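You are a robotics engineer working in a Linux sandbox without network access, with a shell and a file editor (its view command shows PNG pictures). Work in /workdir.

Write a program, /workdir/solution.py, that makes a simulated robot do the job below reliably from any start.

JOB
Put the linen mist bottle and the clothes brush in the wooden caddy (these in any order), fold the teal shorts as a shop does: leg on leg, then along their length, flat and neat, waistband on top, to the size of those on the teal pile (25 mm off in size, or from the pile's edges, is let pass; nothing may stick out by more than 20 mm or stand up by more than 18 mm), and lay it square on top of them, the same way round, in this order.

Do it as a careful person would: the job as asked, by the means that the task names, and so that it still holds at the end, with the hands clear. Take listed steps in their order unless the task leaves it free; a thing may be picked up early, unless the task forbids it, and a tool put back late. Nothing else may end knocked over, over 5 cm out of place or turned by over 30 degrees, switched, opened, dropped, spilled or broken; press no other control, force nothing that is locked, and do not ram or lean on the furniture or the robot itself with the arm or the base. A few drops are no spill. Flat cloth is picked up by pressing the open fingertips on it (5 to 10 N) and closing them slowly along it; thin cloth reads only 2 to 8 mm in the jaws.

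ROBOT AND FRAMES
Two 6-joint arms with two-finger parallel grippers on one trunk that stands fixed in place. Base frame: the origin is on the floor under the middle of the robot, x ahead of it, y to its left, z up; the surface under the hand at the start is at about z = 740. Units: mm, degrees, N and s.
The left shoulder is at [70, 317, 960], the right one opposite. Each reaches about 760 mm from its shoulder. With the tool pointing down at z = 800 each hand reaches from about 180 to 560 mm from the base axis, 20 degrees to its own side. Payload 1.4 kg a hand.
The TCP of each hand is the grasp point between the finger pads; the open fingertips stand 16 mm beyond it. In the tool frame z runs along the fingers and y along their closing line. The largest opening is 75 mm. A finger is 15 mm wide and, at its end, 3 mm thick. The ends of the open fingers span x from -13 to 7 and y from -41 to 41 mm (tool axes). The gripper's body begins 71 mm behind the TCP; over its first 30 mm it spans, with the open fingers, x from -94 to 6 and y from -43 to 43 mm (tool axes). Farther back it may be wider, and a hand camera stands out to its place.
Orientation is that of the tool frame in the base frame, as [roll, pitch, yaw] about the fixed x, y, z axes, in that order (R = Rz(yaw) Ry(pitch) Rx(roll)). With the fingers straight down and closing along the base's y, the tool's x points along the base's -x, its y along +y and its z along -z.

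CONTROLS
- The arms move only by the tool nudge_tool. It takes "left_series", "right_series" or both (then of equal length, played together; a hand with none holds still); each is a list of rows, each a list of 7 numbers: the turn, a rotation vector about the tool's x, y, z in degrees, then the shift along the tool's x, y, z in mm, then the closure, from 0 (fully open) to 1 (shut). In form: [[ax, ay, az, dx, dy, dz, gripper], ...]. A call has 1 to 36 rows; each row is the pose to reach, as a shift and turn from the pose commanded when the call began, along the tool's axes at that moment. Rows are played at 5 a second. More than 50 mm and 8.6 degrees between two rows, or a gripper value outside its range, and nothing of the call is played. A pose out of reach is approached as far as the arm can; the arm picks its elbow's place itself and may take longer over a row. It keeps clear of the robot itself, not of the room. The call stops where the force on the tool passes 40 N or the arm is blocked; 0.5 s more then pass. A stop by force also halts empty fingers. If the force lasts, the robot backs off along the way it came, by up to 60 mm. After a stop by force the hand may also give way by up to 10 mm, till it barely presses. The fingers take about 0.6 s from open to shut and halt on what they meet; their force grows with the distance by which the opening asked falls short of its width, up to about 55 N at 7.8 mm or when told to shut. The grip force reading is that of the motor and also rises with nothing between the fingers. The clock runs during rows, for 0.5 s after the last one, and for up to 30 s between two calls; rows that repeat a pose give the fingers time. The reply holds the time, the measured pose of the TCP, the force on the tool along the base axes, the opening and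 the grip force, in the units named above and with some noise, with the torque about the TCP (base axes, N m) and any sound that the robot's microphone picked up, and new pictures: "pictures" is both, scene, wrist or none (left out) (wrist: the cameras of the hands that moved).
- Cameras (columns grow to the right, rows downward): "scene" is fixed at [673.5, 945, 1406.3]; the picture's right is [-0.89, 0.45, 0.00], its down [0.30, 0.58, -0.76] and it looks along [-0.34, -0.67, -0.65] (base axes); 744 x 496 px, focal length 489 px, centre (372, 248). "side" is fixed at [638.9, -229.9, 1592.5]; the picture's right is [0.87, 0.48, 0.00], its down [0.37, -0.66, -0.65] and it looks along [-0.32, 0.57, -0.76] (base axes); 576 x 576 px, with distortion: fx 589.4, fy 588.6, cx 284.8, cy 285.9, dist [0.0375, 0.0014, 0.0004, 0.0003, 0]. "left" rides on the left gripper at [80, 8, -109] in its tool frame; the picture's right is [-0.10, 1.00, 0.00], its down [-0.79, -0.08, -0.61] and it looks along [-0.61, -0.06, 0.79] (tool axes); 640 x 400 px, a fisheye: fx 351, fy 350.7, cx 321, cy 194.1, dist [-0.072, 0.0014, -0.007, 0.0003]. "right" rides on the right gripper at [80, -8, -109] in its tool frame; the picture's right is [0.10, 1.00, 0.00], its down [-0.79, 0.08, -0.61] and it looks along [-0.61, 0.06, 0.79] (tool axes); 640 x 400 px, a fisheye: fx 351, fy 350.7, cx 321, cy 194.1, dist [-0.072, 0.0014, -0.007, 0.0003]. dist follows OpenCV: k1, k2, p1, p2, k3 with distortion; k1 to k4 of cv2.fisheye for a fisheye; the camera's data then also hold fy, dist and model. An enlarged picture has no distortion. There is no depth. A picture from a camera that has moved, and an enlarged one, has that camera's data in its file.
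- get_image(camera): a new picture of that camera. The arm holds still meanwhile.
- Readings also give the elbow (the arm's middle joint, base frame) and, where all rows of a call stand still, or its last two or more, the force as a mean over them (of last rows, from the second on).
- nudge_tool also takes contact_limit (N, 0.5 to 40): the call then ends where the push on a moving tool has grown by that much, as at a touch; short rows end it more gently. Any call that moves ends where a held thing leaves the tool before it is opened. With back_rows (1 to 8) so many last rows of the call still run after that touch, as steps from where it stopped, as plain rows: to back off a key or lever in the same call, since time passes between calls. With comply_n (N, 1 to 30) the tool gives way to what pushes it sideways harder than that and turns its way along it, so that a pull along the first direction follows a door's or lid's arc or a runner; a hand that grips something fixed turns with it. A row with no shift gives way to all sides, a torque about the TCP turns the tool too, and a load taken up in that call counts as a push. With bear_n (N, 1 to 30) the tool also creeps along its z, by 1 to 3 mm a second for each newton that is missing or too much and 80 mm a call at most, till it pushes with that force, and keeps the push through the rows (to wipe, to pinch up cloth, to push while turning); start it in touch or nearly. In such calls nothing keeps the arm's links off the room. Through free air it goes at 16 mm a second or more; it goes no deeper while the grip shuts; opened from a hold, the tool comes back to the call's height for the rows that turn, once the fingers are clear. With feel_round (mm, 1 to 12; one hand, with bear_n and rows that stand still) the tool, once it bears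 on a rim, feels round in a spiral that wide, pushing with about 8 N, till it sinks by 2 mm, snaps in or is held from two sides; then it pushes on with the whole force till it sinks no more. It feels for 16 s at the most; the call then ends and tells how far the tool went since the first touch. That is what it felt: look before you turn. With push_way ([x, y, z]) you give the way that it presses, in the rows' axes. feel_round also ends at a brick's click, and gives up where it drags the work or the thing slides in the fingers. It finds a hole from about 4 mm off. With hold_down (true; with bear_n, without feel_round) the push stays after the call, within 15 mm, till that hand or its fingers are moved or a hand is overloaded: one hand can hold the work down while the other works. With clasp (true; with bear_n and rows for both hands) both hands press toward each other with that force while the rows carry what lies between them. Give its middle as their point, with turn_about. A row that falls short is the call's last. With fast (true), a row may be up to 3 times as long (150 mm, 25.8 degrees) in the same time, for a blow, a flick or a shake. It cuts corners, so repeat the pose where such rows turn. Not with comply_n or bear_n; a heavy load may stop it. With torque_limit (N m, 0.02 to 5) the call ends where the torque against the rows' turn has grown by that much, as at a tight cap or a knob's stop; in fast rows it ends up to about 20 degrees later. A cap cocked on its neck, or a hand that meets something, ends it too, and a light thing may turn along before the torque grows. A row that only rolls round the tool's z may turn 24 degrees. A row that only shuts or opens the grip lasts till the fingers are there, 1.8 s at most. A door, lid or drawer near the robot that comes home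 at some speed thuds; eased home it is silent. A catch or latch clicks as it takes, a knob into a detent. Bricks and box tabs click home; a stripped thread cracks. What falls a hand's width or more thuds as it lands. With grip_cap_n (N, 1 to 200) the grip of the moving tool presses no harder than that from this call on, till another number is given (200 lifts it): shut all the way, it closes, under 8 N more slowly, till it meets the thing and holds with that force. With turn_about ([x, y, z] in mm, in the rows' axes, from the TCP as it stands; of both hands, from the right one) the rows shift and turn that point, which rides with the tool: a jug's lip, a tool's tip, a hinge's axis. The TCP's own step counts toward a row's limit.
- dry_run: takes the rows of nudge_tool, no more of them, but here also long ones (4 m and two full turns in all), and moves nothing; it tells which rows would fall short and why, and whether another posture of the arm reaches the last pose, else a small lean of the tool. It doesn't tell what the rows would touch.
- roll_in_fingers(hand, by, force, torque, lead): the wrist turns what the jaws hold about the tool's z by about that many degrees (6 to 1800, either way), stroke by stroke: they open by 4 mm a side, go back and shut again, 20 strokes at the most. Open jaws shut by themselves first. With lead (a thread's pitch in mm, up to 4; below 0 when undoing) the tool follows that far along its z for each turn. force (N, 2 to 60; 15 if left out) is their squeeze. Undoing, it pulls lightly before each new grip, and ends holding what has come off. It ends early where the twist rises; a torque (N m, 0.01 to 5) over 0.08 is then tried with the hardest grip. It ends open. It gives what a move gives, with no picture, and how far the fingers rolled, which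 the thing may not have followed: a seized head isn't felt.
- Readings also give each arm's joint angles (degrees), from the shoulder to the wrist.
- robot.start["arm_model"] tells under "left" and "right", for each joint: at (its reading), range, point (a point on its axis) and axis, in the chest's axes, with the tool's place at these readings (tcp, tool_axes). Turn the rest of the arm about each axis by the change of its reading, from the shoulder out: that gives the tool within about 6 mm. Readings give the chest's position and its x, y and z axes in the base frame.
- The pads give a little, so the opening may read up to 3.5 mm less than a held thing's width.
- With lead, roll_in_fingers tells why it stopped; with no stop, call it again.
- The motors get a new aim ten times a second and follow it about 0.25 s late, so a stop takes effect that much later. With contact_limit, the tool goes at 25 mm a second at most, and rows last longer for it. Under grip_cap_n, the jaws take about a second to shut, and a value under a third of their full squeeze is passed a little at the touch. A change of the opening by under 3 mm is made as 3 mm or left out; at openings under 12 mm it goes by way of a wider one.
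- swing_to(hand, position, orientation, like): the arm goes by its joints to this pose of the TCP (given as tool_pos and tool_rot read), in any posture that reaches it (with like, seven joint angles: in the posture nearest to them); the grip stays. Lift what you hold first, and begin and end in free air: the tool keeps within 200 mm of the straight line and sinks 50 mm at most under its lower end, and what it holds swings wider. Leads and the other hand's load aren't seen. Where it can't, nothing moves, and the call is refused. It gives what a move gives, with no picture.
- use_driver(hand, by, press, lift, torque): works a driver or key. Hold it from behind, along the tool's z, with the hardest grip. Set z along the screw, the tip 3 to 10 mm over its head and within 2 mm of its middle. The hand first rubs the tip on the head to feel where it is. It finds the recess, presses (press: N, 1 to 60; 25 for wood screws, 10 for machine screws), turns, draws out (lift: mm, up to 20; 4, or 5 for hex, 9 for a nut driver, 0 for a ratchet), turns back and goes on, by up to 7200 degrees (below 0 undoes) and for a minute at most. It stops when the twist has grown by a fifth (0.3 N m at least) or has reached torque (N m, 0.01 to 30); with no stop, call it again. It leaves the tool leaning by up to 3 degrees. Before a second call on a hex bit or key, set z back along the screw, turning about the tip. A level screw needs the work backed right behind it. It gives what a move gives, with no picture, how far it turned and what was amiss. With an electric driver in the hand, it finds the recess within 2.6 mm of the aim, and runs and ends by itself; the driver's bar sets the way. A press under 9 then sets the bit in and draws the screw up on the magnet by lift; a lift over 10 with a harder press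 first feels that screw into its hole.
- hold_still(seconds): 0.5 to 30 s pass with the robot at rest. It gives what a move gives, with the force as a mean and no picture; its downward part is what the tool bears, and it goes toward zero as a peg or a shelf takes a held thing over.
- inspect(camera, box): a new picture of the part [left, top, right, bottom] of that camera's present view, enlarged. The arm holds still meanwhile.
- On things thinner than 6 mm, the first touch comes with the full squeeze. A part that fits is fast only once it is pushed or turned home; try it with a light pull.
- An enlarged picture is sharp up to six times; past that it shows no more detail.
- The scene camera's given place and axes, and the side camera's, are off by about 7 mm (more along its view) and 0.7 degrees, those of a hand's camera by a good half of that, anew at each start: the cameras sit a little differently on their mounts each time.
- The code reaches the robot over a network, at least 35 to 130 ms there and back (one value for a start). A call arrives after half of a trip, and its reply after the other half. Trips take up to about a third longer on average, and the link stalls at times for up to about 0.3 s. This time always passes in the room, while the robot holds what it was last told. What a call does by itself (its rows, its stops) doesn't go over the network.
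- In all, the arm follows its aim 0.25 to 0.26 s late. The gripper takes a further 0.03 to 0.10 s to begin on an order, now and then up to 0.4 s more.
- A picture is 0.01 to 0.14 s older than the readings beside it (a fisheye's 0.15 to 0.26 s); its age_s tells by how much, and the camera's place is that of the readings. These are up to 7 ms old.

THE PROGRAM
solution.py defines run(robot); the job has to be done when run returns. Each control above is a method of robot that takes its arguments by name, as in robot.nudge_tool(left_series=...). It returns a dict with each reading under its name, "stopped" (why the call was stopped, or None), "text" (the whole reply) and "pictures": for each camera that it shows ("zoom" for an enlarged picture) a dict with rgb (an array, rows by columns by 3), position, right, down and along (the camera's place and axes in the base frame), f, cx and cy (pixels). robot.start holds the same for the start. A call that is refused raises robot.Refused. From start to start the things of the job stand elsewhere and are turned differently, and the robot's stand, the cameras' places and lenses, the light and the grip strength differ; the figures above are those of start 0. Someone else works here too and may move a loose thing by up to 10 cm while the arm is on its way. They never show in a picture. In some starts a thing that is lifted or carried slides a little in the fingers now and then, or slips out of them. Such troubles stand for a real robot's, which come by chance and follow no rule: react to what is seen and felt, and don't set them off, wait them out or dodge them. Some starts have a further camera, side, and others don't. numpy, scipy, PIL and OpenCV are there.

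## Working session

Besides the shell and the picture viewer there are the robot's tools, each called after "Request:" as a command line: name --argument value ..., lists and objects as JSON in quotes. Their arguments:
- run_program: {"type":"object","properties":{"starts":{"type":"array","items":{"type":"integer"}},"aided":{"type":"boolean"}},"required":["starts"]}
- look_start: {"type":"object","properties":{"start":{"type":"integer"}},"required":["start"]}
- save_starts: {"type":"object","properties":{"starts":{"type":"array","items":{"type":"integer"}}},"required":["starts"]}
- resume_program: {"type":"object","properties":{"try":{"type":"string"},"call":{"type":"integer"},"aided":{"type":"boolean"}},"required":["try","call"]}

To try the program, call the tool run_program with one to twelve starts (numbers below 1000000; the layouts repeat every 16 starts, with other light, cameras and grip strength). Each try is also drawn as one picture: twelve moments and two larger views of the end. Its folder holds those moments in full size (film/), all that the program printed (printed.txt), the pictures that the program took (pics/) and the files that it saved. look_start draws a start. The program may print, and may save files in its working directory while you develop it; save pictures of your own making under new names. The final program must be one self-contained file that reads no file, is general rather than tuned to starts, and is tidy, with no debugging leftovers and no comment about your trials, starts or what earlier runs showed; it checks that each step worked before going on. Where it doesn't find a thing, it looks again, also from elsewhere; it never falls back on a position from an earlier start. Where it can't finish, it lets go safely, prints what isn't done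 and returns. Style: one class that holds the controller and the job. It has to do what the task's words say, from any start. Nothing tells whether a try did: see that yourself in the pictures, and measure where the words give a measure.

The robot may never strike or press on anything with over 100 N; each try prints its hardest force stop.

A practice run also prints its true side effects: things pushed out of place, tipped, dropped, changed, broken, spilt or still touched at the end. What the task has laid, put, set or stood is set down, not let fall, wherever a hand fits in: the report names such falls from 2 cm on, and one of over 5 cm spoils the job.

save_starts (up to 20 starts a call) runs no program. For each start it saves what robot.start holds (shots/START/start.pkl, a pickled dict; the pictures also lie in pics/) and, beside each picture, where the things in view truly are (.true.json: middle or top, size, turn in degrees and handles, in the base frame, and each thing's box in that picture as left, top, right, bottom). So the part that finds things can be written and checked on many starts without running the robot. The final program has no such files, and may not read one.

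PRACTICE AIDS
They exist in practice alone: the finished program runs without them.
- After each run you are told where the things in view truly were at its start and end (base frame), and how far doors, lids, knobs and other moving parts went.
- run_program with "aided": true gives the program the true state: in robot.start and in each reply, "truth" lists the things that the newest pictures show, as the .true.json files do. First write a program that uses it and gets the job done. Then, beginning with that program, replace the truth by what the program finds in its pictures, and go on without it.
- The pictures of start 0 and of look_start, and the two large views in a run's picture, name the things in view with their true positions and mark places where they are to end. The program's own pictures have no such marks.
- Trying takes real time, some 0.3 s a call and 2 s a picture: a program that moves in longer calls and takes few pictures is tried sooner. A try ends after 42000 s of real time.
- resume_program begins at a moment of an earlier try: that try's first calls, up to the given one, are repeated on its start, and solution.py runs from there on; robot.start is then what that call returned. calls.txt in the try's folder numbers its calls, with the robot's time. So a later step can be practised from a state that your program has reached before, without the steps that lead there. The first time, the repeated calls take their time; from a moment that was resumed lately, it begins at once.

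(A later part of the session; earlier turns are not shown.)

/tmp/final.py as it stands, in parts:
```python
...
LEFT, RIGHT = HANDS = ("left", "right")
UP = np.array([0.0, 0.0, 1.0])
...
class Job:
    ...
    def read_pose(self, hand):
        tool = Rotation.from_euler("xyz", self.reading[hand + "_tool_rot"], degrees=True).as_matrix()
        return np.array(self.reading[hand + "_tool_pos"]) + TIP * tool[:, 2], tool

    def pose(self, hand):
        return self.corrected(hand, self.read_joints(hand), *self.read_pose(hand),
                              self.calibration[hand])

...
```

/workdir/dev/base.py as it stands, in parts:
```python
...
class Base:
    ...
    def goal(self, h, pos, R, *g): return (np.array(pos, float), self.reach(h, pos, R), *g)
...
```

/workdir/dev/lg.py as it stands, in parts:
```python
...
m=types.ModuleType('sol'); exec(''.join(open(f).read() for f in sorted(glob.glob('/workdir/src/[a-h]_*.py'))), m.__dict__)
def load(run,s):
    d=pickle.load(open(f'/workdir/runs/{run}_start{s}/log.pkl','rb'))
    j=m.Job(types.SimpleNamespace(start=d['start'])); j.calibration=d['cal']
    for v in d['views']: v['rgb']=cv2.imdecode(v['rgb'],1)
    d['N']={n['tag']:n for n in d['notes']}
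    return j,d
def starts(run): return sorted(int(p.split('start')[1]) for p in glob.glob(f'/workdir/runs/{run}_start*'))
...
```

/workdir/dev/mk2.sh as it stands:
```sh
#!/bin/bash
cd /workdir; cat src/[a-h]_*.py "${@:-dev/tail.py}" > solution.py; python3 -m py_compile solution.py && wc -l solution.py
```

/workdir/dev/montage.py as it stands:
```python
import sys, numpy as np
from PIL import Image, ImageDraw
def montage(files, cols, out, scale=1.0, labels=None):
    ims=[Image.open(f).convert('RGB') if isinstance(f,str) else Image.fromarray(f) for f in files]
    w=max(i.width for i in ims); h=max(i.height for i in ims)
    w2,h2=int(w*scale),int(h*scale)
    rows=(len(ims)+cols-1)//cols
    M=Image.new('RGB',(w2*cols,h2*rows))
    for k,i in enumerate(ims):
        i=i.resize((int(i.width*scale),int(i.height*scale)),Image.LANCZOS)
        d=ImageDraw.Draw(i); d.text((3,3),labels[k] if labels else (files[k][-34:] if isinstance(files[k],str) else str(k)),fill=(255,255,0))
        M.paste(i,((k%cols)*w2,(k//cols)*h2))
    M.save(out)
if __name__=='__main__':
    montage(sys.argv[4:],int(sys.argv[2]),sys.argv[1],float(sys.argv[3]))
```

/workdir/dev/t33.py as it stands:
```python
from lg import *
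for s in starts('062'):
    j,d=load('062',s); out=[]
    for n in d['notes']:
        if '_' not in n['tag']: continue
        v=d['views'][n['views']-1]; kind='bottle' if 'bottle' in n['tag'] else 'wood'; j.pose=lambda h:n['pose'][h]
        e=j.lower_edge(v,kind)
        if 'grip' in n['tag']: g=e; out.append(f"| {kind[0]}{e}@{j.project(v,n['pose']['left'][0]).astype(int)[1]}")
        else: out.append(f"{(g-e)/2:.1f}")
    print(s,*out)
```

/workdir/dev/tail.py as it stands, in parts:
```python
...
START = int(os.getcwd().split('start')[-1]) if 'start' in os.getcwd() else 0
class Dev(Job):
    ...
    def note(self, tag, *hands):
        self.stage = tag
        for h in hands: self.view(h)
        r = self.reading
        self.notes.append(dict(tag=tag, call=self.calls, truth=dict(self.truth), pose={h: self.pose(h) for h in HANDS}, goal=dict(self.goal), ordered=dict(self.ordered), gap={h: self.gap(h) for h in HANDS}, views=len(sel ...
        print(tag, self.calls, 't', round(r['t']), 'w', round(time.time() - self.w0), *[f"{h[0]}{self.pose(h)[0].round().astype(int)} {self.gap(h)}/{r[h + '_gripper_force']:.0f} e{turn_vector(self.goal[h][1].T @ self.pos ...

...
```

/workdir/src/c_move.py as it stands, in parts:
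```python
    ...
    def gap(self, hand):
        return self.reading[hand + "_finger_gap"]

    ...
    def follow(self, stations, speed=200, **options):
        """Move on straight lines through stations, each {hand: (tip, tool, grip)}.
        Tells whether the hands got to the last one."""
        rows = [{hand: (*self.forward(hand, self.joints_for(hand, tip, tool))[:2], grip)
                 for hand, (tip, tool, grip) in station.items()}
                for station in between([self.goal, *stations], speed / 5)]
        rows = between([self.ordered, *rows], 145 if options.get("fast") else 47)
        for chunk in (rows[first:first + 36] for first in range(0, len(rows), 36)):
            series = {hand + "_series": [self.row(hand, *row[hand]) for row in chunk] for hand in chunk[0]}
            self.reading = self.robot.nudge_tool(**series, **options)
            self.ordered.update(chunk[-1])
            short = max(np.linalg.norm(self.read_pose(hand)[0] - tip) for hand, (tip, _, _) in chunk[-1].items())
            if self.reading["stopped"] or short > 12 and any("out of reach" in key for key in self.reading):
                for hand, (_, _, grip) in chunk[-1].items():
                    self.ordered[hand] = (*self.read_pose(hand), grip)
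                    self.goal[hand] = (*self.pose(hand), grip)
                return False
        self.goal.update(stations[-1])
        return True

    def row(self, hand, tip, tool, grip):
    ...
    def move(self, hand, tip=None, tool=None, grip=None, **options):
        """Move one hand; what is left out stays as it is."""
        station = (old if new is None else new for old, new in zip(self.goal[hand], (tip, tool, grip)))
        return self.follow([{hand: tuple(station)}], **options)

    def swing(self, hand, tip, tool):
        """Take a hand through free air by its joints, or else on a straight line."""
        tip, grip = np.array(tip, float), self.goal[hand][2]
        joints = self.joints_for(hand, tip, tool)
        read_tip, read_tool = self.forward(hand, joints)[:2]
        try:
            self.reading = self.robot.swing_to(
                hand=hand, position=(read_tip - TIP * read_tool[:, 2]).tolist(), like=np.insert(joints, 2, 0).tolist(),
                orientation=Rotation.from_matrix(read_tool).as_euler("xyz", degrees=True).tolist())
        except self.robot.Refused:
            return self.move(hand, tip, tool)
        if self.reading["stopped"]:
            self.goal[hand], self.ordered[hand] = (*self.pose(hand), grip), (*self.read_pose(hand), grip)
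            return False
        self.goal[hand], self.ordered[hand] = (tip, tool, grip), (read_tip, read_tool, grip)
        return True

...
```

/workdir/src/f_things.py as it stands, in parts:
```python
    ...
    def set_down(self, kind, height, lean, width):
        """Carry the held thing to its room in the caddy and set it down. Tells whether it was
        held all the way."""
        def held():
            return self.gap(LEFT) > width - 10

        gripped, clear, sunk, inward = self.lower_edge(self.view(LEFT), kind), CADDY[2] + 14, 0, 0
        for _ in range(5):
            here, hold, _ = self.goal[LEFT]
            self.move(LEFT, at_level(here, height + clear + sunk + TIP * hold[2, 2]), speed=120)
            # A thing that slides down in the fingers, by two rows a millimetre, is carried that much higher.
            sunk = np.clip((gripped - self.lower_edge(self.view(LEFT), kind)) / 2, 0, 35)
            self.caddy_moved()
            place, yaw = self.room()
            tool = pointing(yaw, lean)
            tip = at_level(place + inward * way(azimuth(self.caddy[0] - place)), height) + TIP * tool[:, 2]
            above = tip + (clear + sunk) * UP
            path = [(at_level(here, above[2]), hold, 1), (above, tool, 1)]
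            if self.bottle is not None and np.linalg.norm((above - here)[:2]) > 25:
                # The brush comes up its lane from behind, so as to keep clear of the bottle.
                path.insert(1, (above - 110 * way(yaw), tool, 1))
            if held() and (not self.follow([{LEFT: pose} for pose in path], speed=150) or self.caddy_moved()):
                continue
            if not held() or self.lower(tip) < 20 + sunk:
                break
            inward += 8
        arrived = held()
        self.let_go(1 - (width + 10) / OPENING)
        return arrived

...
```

View /workdir/dev/m2.png

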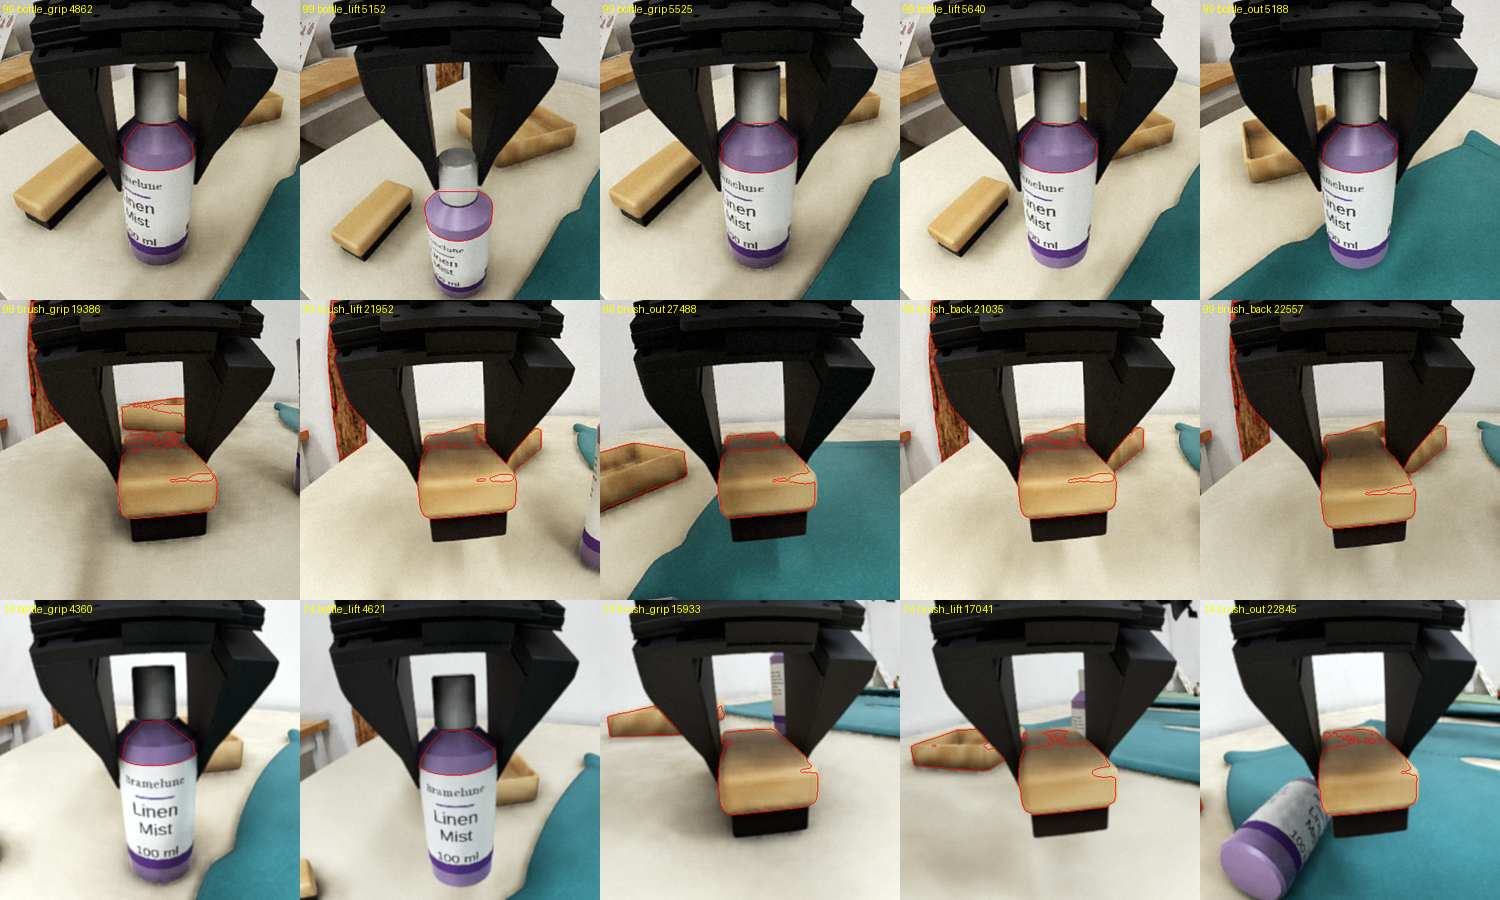

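```bash
cd /workdir; cd dev; python3 - <<'EOF'
from lg import *
j,d=load('061',110)
for c,r in d['trail']:
    if 190<=c<=216: print(c,round(r['t'],1),r['left_tool_pos'],r['left_finger_gap'],r['left_contact_force'],'|',r['right_tool_pos'],r['right_finger_gap'],r['right_contact_force'],r['stopped'],[ (k,r[k]) for k in r if not re.match('(left|right)_(tool|cont|wrist|fing|grip|joint|elbow)|t$|stopped|chest',k)] if (re:=__import__('re')) else '')
for run in ('058','060','061'):
  for s in starts(run):
    j,d=load(run,s); out=[]
    for n in d['notes']:
        if n['tag'] in ('both','hang','laid','hang2','laid2','turned'):
            r=[r for c,r in d['trail'] if c<=n['call']][-1]; j.reading=r
            out.append(n['tag']+' '+' '.join(f"{(j.read_pose(h)[0]-n['ordered'][h][0])[2]:.0f}" for h in m.HANDS))
    print(run,s,*out,sep=' | ')
EOF
```

```text
190 221.2 [255.9, 482.3, 1016.3] 75.0 [2.0, 0.7, -0.5] | [452.7, -283.9, 976.2] 75.0 [-7.0, 1.1, -3.6] None []
191 222.3 [255.9, 482.3, 1016.3] 75.0 [2.2, -0.5, -0.2] | [453.0, -283.8, 976.3] 75.0 [-5.5, -0.2, -3.6] None [('left_mean force', [1.62, 0.82, 0.53]), ('right_mean force', [-5.94, 0.29, -2.28])]
193 224.1 [255.9, 482.2, 1016.4] 75.0 [1.6, 0.8, 1.4] | [393.0, -453.2, 976.5] 75.0 [3.3, -0.5, 2.2] None []
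194 225.3 [255.9, 482.2, 1016.4] 75.0 [1.4, 0.1, 0.5] | [393.5, -453.6, 976.9] 75.0 [-0.1, -0.4, 0.2] None [('left_mean force', [1.6, 0.64, 0.46]), ('right_mean force', [-0.79, 0.56, -0.65])]
196 226.9 [469.5, 329.1, 837.3] 75.0 [-6.6, -3.4, -0.1] | [393.4, -453.9, 977.1] 75.0 [0.8, 0.3, -0.3] None []
197 227.8 [471.5, 329.0, 785.7] 75.0 [0.4, -0.1, 1.9] | [393.5, -453.6, 977.1] 75.0 [0.7, 0.3, 0.0] None [("left joints allow a turn about the tool's z of", [0.0, -240.0])]
198 230.3 [471.4, 325.9, 761.9] 72.0 [-2.9, 1.4, 11.8] | [393.5, -453.6, 977.1] 75.0 [0.9, 0.7, 0.1] None [('left_mean force', [-2.22, -0.38, 6.06]), ('right_mean force', [0.5, 0.06, 0.09]), ("left joints allow a turn about the tool's z of", [0.0, -240.0])]
199 233.1 [475.3, 321.7, 762.8] 11.8 [-4.3, -1.7, 8.1] | [393.5, -453.6, 977.1] 75.0 [0.7, 0.7, -0.1] None [("left joints allow a turn about the tool's z of", [0.0, -240.0])]
200 234.1 [475.7, 321.1, 762.8] 8.8 [0.2, 1.6, 8.2] | [393.5, -453.6, 977.1] 75.0 [-0.7, 0.2, -0.7] None [('left_mean force', [-0.22, 0.91, 7.65]), ('right_mean force', [0.23, 0.24, 0.29]), ("left joints allow a turn about the tool's z of", [0.0, -240.0])]
201 236.1 [475.6, 321.1, 762.8] 8.8 [0.8, 0.9, 6.3] | [447.9, 78.7, 836.0] 75.0 [-9.9, -6.1, 0.5] None []
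202 237.0 [475.7, 321.0, 762.8] 8.8 [1.2, 1.0, 7.4] | [448.2, 78.4, 785.2] 75.0 [2.6, 2.1, 0.7] None [("right joints allow a turn about the tool's z of", [10.0, -50.0])]
203 239.4 [475.7, 321.0, 762.8] 8.8 [1.1, 1.0, 7.4] | [446.0, 81.7, 760.4] 74.0 [-6.1, -4.6, 7.3] None [('left_mean force', [0.51, 1.53, 7.42]), ('right_mean force', [-3.36, -2.13, 4.7]), ("right joints allow a turn about the tool's z of", [10.0, -50.0])]
204 242.9 [476.5, 318.4, 765.2] 8.8 [-0.5, -0.2, 2.1] | [448.3, 89.4, 764.1] 11.5 [0.0, -0.4, 0.6] stopped in row 11 (right hand): the held thing left the tool; the commanded pose is now the measured one [("right joints allow a turn about the tool's z of", [10.0, -50.0])]
205 243.9 [476.6, 318.5, 765.1] 8.8 [-0.6, 0.2, 2.0] | [448.4, 89.1, 763.7] 6.8 [5.9, 3.4, 0.8] None [("right joints allow a turn about the tool's z of", [10.0, -50.0])]
206 245.3 [475.0, 313.9, 838.7] 8.5 [-0.3, -3.5, -3.3] | [469.7, 75.2, 836.3] 6.8 [-9.1, -2.9, -0.8] None [("left joints allow a turn about the tool's z of", [0.0, -240.0]), ("right joints allow a turn about the tool's z of", [0.0, -30.0])]
207 247.0 [527.0, 259.0, 1009.0] 8.2 [4.7, -2.4, -1.6] | [524.6, 20.2, 1001.5] 6.5 [-5.4, 1.3, -3.7] None [("left joints allow a turn about the tool's z of", [10.0, -230.0]), ("right joints allow a turn about the tool's z of", [0.0, -10.0])]
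208 250.4 [650.8, -105.2, 1063.2] 7.5 [3.0, -1.8, -2.8] | [810.4, -259.2, 1022.2] 6.5 [-4.4, 6.8, 3.3] None [("left joints allow a turn about the tool's z of", [80.0, -150.0]), ("right joints allow a turn about the tool's z of", [40.0, -20.0])]
209 252.0 [650.8, -105.3, 1062.9] 7.5 [1.7, -0.2, -4.5] | [810.9, -259.3, 1023.0] 6.5 [-6.2, 7.0, 3.2] None [('left_mean force', [1.01, 0.08, -4.44]), ('right_mean force', [-5.42, 7.13, 3.75])]
210 255.9 [484.6, -291.4, 861.4] 7.5 [-4.1, 13.4, 1.8] | [633.7, -450.2, 817.9] 6.5 [4.8, 0.1, 1.6] None [("left joints allow a turn about the tool's z of", [100.0, -130.0]), ("right joints allow a turn about the tool's z of", [80.0, -160.0])]
212 260.9 [501.5, -246.3, 858.5] 7.5 [-9.7, 0.3, -0.9] | [428.3, -457.9, 812.6] 6.2 [6.5, 1.4, -2.6] None [("left joints allow a turn about the tool's z of", [50.0, -30.0]), ("right joints allow a turn about the tool's z of", [40.0, -200.0])]
214 261.7 [494.3, -244.1, 857.1] 7.5 [8.6, -15.8, -3.1] | [424.6, -456.5, 812.5] 6.2 [5.1, 2.6, -2.6] None [("left joints allow a turn about the tool's z of", [50.0, -30.0]), ("right joints allow a turn about the tool's z of", [40.0, -200.0])]
216 262.7 [501.5, -233.6, 851.6] 22.5 [8.4, -6.9, -0.9] | [421.8, -465.6, 808.2] 22.2 [-1.6, 2.1, -0.1] None [('left_mean force', [-0.52, -1.4, -0.63]), ('right_mean force', [1.41, 0.83, -2.01]), ("left joints allow a turn about the tool's z of", [50.0, -30.0]), ("right joints allow a turn about the tool's z of", [40.0, -200.0])]
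058 | 48 | both -13 -2 | hang 2 0 | laid 3 3 | hang2 -7 -9 | laid2 10 2 | turned 8 2
058 | 49 | both -13 -3 | hang -2 4 | laid 5 4 | hang2 -2 -10 | laid2 7 4 | turned 10 5
058 | 50 | both -17 -2 | hang -3 2 | laid 3 7 | hang2 4 -6 | laid2 8 4 | turned 10 3
058 | 51 | both -12 -2 | hang 1 0 | laid 0 6 | hang2 -7 -13 | laid2 8 -0 | turned 10 3
058 | 54 | both -13 1 | hang -2 -0 | laid -0 4 | hang2 4 -4 | laid2 -0 5 | turned 7 -0
058 | 56 | both -15 -1 | hang 1 1 | laid 7 5 | hang2 -17 -6 | laid2 1 0 | turned 2 3
058 | 57 | both -14 -3 | hang -4 4 | laid 2 6 | hang2 -12 -7 | laid2 3 4 | turned 5 5
058 | 58 | both -14 -1 | hang -2 -1 | laid 4 7 | hang2 -10 -10 | laid2 2 2 | turned 5 3
058 | 59 | both -15 -2 | hang -3 2 | laid 1 6 | hang2 -2 -10 | laid2 12 -0 | turned 13 5
058 | 61 | both -12 -1 | hang -2 -0 | laid 3 5 | hang2 -10 -10 | laid2 -1 1 | turned 2 1
058 | 62 | both -14 -3 | hang -2 3 | laid -0 9 | hang2 -2 -8 | laid2 8 1 | turned 11 3
058 | 63 | both -13 -1 | hang -2 0 | laid 3 2 | hang2 -5 -8 | laid2 9 4 | turned 9 2
060 | 80 | both -13 -1 | hang 3 0 | laid 3 5 | hang2 -3 -9 | laid2 4 3 | turned 8 2
060 | 81 | both -12 -3 | hang -5 2 | laid 0 6 | hang2 -9 -9 | laid2 3 4 | turned 6 6
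060 | 83 | both -15 -1 | hang -0 0 | laid 3 3 | hang2 -17 -15 | laid2 5 2 | turned 3 3
060 | 84 | both -13 -2 | hang -1 1 | laid 4 1 | hang2 -9 -8 | laid2 4 3 | turned 3 1
060 | 85 | both -14 -2 | hang 2 1 | laid 2 2 | hang2 0 0 | laid2 6 2 | turned 10 1
060 | 86 | both -12 -2 | hang -4 -0 | laid 3 4 | hang2 4 -14 | laid2 11 3 | turned 10 4
060 | 87 | both -14 -1 | hang 2 -0 | laid 4 8 | hang2 -11 -11 | laid2 2 2 | turned 3 1
060 | 92 | both -13 -2 | hang -3 -1 | laid 2 4 | hang2 -8 -9 | laid2 3 1 | turned 7 6
060 | 94 | both -14 -2 | hang -2 -0 | laid 4 3 | hang2 -2 -6 | laid2 3 0 | turned 9 4
061 | 96 | both -14 -2 | hang -1 1 | laid 2 3 | hang2 -14 -13 | laid2 4 3 | turned 4 2
061 | 97 | both -15 -2 | hang -3 1 | laid 1 6 | hang2 -3 -11 | laid2 6 2 | turned 9 3
061 | 98 | both -17 -3 | hang -4 3 | laid 1 7 | hang2 5 -7 | laid2 9 1 | turned 12 1
061 | 99
061 | 100 | both -12 -2 | hang -6 0 | laid 2 5 | hang2 -11 -14 | laid2 1 3 | turned 2 3
061 | 101 | both -12 -2 | hang -3 2 | laid 2 3 | hang2 -16 -14 | laid2 1 -0 | turned 1 1
061 | 102 | both -10 -2 | hang -2 1 | laid 4 5 | hang2 -4 -16 | laid2 5 3 | turned 7 4
061 | 103 | both -12 -1 | hang 0 -0 | laid 2 4 | hang2 -2 1 | laid2 7 12 | turned 10 10
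061 | 107 | both -12 -3 | hang -2 4 | laid 3 7 | hang2 -3 -13 | laid2 10 1 | turned 13 5
061 | 109 | both -15 -2 | hang -3 1 | laid 3 2 | hang2 -17 -16 | laid2 -1 3 | turned 2 3
061 | 110 | both -11 -1 | hang -4 0 | laid 2 4 | hang2 20 4 | laid2 35 9 | turned 32 11
061 | 111 | both -12 -2 | hang 3 4 | laid 6 6 | hang2 -8 -13 | laid2 1 1 | turned 3 3
```

```bash
cd /workdir && grep -oh "stopped in row[^\"]*" runs/0[45]*/calls.txt runs/06*/calls.txt 2>/dev/null | sed 's/row [0-9]*//; s/[0-9.]\+/N/g' | sort | uniq -c | sort -rn | head -8; python3 - <<'EOF'
import pickle,glob,re,collections
C=collections.Counter()
for p in glob.glob('runs/0[3-6]*/log.pkl'):
    try: d=pickle.load(open(p,'rb'))
    except Exception: continue
    for c,r in d.get('trail',[]):
        if r.get('stopped'): C[re.sub(r'[0-9.]+','N',re.sub('left hand|right hand','X',r['stopped']))]+=1
for k,v in C.most_common(): print(v,k)
EOF
```

```text
161 stopped in row N (X): the held thing left the tool; the commanded pose is now the measured one
79 stopped in row N (X): the force on the tool changed by as much as was asked; the commanded pose now lies on the row's line, as far along as the tool got
1 stopped in row N (X): the force on the tool passed its limit at N N (the readings are from after the stop); the commanded pose is now the measured one
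```

```bash
cd /workdir && python3 - <<'EOF'
def sub(path, old, new):
    s = open(path).read()
    assert s.count(old) == 1, (path, old, s.count(old))
    open(path, 'w').write(s.replace(old, new))
f='src/c_move.py'
sub(f,'''                for hand, (_, _, grip) in chunk[-1].items():
                    self.ordered[hand] = (*self.read_pose(hand), grip)
                    self.goal[hand] = (*self.pose(hand), grip)
                return False
        self.goal.update(stations[-1])
        return True
''','''                self.halted({hand: grip for hand, (_, _, grip) in chunk[-1].items()})
                return False
        self.goal.update(stations[-1])
        return True

    def halted(self, grips):
        """Go on from where the hands with these grips have stopped. Some stops reset both arms' aims."""
        if "now the measured one" in (self.reading["stopped"] or ""):
            grips = {hand: grips.get(hand, self.goal[hand][2]) for hand in HANDS}
        for hand, grip in grips.items():
            self.goal[hand], self.ordered[hand] = (*self.pose(hand), grip), (*self.read_pose(hand), grip)
''')
sub(f,'''            self.goal[hand], self.ordered[hand] = (*self.pose(hand), grip), (*self.read_pose(hand), grip)
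            return False
        self.goal[hand], self.ordered[hand] = (tip''','''            self.halted({hand: grip})
            return False
        self.goal[hand], self.ordered[hand] = (tip''')
EOF
cat > dev/x12.py <<'EOF'


def lower_edge(self, view, kind):
    r = Job.lower_edge(self, view, kind); print('   edge', kind, r)
    if self.fresh and START in SINK:
        self.fresh = False; tip = self.goal[LEFT][0]
        self.move(LEFT, grip=0.35); self.move(LEFT, tip + UP * SINK[START][kind == 'wood'], speed=60); self.move(LEFT, grip=1); print('   regripped', self.gap(LEFT))
    return r


def set_down(self, *a):
    self.fresh = True; return old_set_down(self, *a)


def stop(self): self.note('stowed'); raise RuntimeError('done')


SINK = {112: (25, 12), 115: (22, 14), 120: (15, 9)}
old_set_down = Dev.set_down; Dev.set_down = set_down; Dev.lower_edge = lower_edge; Dev.fold_leg_on_leg = stop
EOF
dev/mk2.sh dev/tail.py dev/x12.py
```

```text
1193 solution.py
```

Request:
run_program --starts '[99,112,115,120]' --aided true

```text
start 99: the program ran to its end; ended at 165 s after 137 calls; force stops 0; side effects: none; picture: runs/063_start99/film.png
truly, at the start (base frame, mm): linen mist bottle middle [280.0, 467.0, 799.0], turned -96.0 degrees; wooden caddy top [535.0, 512.0, 746.0], turned -124.0 degrees; clothes brush middle [284.0, 559.0, 754.0], turned 7.0 degrees; teal shorts middle [458.0, 100.0, 743.0], its own corners (two of the hem, then the upper outer ends) [[220.0, 417.0, 746.0], [220.0, -217.0, 746.0], [700.0, -98.0, 747.0], [699.0, 295.0, 751.0]], the middle of its top edge [700.0, 100.0, 742.0], 100% lying open; wooden caddy middle [535.0, 512.0, 757.0], turned -124.0 degrees
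truly, at the end (base frame, mm): linen mist bottle middle [521.0, 552.0, 805.0], turned -104.0 degrees; wooden caddy top [537.0, 510.0, 746.0], turned -123.0 degrees; clothes brush middle [564.0, 483.0, 760.0], turned 58.0 degrees; teal shorts middle [458.0, 100.0, 743.0], its own corners (two of the hem, then the upper outer ends) [[220.0, 417.0, 746.0], [220.0, -217.0, 746.0], [700.0, -98.0, 747.0], [699.0, 295.0, 751.0]], the middle of its top edge [700.0, 100.0, 742.0], 100% lying open; wooden caddy middle [537.0, 510.0, 757.0], turned -123.0 degrees; folded teal shorts middle [581.0, -428.0, 764.0], turned -83.0 degrees; folded teal shorts middle [577.0, -437.0, 748.0], turned -86.0 degrees

start 112: the program ran to its end; ended at 196 s after 164 calls; force stops 0; side effects: none; picture: runs/063_start112/film.png
truly, at the start (base frame, mm): linen mist bottle middle [353.0, 447.0, 799.0], turned -89.0 degrees; wooden caddy top [592.0, 499.0, 746.0], turned -76.0 degrees; clothes brush middle [378.0, 565.0, 754.0], turned -31.0 degrees; teal shorts middle [458.0, 100.0, 743.0], its own corners (two of the hem, then the upper outer ends) [[220.0, 417.0, 746.0], [220.0, -217.0, 746.0], [700.0, -98.0, 747.0], [699.0, 295.0, 751.0]], the middle of its top edge [700.0, 100.0, 742.0], 100% lying open
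truly, at the end (base frame, mm): linen mist bottle middle [634.0, 540.0, 805.0], turned -93.0 degrees; wooden caddy top [596.0, 500.0, 746.0], turned -76.0 degrees; clothes brush middle [606.0, 473.0, 760.0], turned 13.0 degrees; teal shorts middle [458.0, 100.0, 743.0], its own corners (two of the hem, then the upper outer ends) [[220.0, 417.0, 746.0], [220.0, -217.0, 746.0], [700.0, -98.0, 747.0], [699.0, 295.0, 751.0]], the middle of its top edge [700.0, 100.0, 742.0], 100% lying open; folded teal shorts middle [556.0, -411.0, 764.0], turned -100.0 degrees; folded teal shorts middle [550.0, -414.0, 748.0], turned -102.0 degrees; wooden caddy middle [596.0, 500.0, 757.0], turned -76.0 degrees

start 115: the program ran to its end; ended at 167 s after 145 calls; force stops 0; side effects: none; picture: runs/063_start115/film.png
truly, at the start (base frame, mm): linen mist bottle middle [280.0, 467.0, 799.0], turned -96.0 degrees; wooden caddy top [535.0, 512.0, 746.0], turned -124.0 degrees; clothes brush middle [284.0, 559.0, 754.0], turned 7.0 degrees; teal shorts middle [458.0, 100.0, 743.0], its own corners (two of the hem, then the upper outer ends) [[220.0, 417.0, 746.0], [220.0, -217.0, 746.0], [700.0, -98.0, 747.0], [699.0, 295.0, 751.0]], the middle of its top edge [700.0, 100.0, 742.0], 100% lying open; wooden caddy middle [535.0, 512.0, 757.0], turned -124.0 degrees
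truly, at the end (base frame, mm): linen mist bottle middle [522.0, 557.0, 805.0], turned -104.0 degrees; wooden caddy top [537.0, 513.0, 746.0], turned -124.0 degrees; clothes brush middle [565.0, 489.0, 760.0], turned 57.0 degrees; teal shorts middle [458.0, 100.0, 743.0], its own corners (two of the hem, then the upper outer ends) [[220.0, 417.0, 746.0], [220.0, -217.0, 746.0], [700.0, -98.0, 747.0], [699.0, 295.0, 751.0]], the middle of its top edge [700.0, 100.0, 742.0], 100% lying open; folded teal shorts middle [581.0, -428.0, 764.0], turned -83.0 degrees; wooden caddy middle [537.0, 513.0, 757.0], turned -124.0 degrees; folded teal shorts middle [577.0, -437.0, 748.0], turned -86.0 degrees

start 120: the program ran to its end; ended at 170 s after 145 calls; force stops 0; side effects: none; picture: runs/063_start120/film.png
truly, at the start (base frame, mm): linen mist bottle middle [395.0, 433.0, 799.0], turned -83.0 degrees; wooden caddy top [598.0, 467.0, 746.0], turned -67.0 degrees; clothes brush middle [321.0, 576.0, 754.0], turned -43.0 degrees; teal shorts middle [458.0, 100.0, 743.0], its own corners (two of the hem, then the upper outer ends) [[220.0, 417.0, 746.0], [220.0, -217.0, 746.0], [700.0, -98.0, 747.0], [699.0, 295.0, 751.0]], the middle of its top edge [700.0, 100.0, 742.0], 100% lying open
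truly, at the end (base frame, mm): linen mist bottle middle [632.0, 515.0, 805.0], turned -83.0 degrees; wooden caddy top [599.0, 467.0, 746.0], turned -67.0 degrees; clothes brush middle [604.0, 438.0, 760.0], turned 24.0 degrees; teal shorts middle [458.0, 100.0, 743.0], its own corners (two of the hem, then the upper outer ends) [[220.0, 417.0, 746.0], [220.0, -217.0, 746.0], [700.0, -98.0, 747.0], [699.0, 295.0, 751.0]], the middle of its top edge [700.0, 100.0, 742.0], 100% lying open; folded teal shorts middle [499.0, -414.0, 764.0], turned -84.0 degrees; folded teal shorts middle [494.0, -424.0, 748.0], turned -86.0 degrees; wooden caddy middle [599.0, 467.0, 757.0], turned -67.0 degrees
```

```bash
cd /workdir && for s in 99 112 115 120; do echo "== $s"; grep "edge\|regripped\|lower\|  set\|STOP\|MOVED\|pick " runs/063_start$s/log.txt | sed 's/linen mist //; s/clothes //; s/(array.*//; s/stopped in.*: the//; s/MOVED [0-9]* //; s/\[[^]]*\] \[/[/; s/^ *//' | tr '\n' ';' | cut -c1-1500; echo; done
```

```text
== 99
pick find_bottle [276. 468. 812.] True;edge bottle 168;bottle [279. 466. 846.] -96.0 0;edge bottle 168;bottle [519. 553. 851.] -104.0 0;lower 2.9 38.3;set True ;bottle [520. 554. 805.] -104.0 0;pick find_brush [284. 560. 761.] True;edge wood 110;brush [281. 559. 801.] 7.0 1;edge wood 110;brush [562. 484. 806.] 58.0 2;lower 2.4 35.5;set True ;brush [564. 483. 760.] 58.0 0;

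== 112
pick find_bottle [352. 446. 812.] True;edge bottle 182;regripped 37.9;bottle [349. 445. 820.] -88.0 1;edge bottle 115;bottle [618. 536. 857.] -92.0 1;STOP 71 picked  force on the tool changed ;STOP 72 picked  force on the tool changed;STOP 73 picked  force on the tool changed ;lower 29.1 37.7;set True ;bottle [634. 541. 805.] -93.0 0;brush [350. 488. 754.] -31.0 0;pick find_brush [378. 562. 761.] False;pick find_brush [350. 486. 761.] True;edge wood 124;regripped 35.5;brush [349. 486. 790.] -33.0 0;edge wood 86;brush [594. 472. 816.] 13.0 1;STOP 133 picked  force on the tool changed;lower 11.6 35.5;set True ;brush [606. 473. 760.] 13.0 0;

== 115
pick find_bottle [276. 466. 812.] True;edge bottle 173;regripped 37.8;bottle [278. 466. 825.] -96.0 0;edge bottle 130;bottle [521. 558. 853.] -104.0 0;STOP 71 picked  force on the tool changed;STOP 72 picked  force on the tool changed ;lower 23.3 37.8;set True ;bottle [520. 556. 805.] -104.0 0;pick find_brush [284. 558. 761.] True;edge wood 111;regripped 35.3;brush [284. 555. 787.] 5.0 0;edge wood 73;brush [559. 486. 813.] 57.0 1;STOP 114 picked  force on the tool changed;STOP 115 picked  force on the tool changed ;lower 15.8 35.3;set True ;brush [565. 489. 760.] 57.0 0;

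== 120
pick find_bottle [394. 432. 812.] True;edge bottle 183;regripped 37.8;bottle [392. 431. 833.] -83.0 1;edge bottle 151;bottle [620. 511. 849.] -84.0 1;STOP 71 picked  force on the tool changed ;STOP 72 picked  force on the tool changed;STOP 73 picked  force on the tool changed ;lower 19.2 37.8;set True ;bottle [632. 515. 805.] -83.0 0;pick find_brush [322. 576. 761.] True;edge wood 128;regripped 35.4;brush [320. 575. 791.] -44.0 0;edge wood 104;brush [600. 437. 809.] 25.0 1;lower 10.0 35.4;set True ;brush [604. 438. 760.] 24.0 0;
```

```bash
cd /workdir && sed -i 's/if not held() or self.lower(tip) < 20 + sunk:/if not held() or self.lower(tip + 0.6 * sunk * UP) < 20:/' src/f_things.py && sed -i 's/# A thing that slides down in the fingers, by two rows a millimetre, is carried that much higher./# A thing that has slid down in the fingers is carried higher; a millimetre is two or three rows./' src/f_things.py && cat src/[a-h]_*.py > solution.py && python3 -m py_compile solution.py && wc -l solution.py && awk 'length>120{print FNR": "length}' solution.py; grep -n "print\|open(" solution.py; ls runs/061_start96/pics | tail -4; cat runs/061_start96/pics/$(ls runs/061_start96/pics | grep json | grep -v true | tail -1) | tr -d ' \n' | cut -c1-600; echo; tail -3 runs/061_start96/calls.txt | cut -c1-200; cp -r src src_063
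```

```text
1029 solution.py
1022:            print(f"Stopped: {trouble}. Not done: {'; '.join(steps)}.")
317_right.json
317_right.png
320_right.json
320_right.png
{"position":[385.4,-532.9,1081.9],"right":[-0.9837,0.1757,-0.0391],"down":[0.1137,0.7749,0.6218],"along":[0.1396,0.6072,-0.7822],"f":351.0,"cx":321.0,"cy":194.1,"fy":350.7,"dist":[-0.072,0.0014,-0.007,0.0003],"model":"fisheye","age_s":0.224}

278 403.9 s hold_still
279 404.1 s get_image
280 405.6 s swing_to
```

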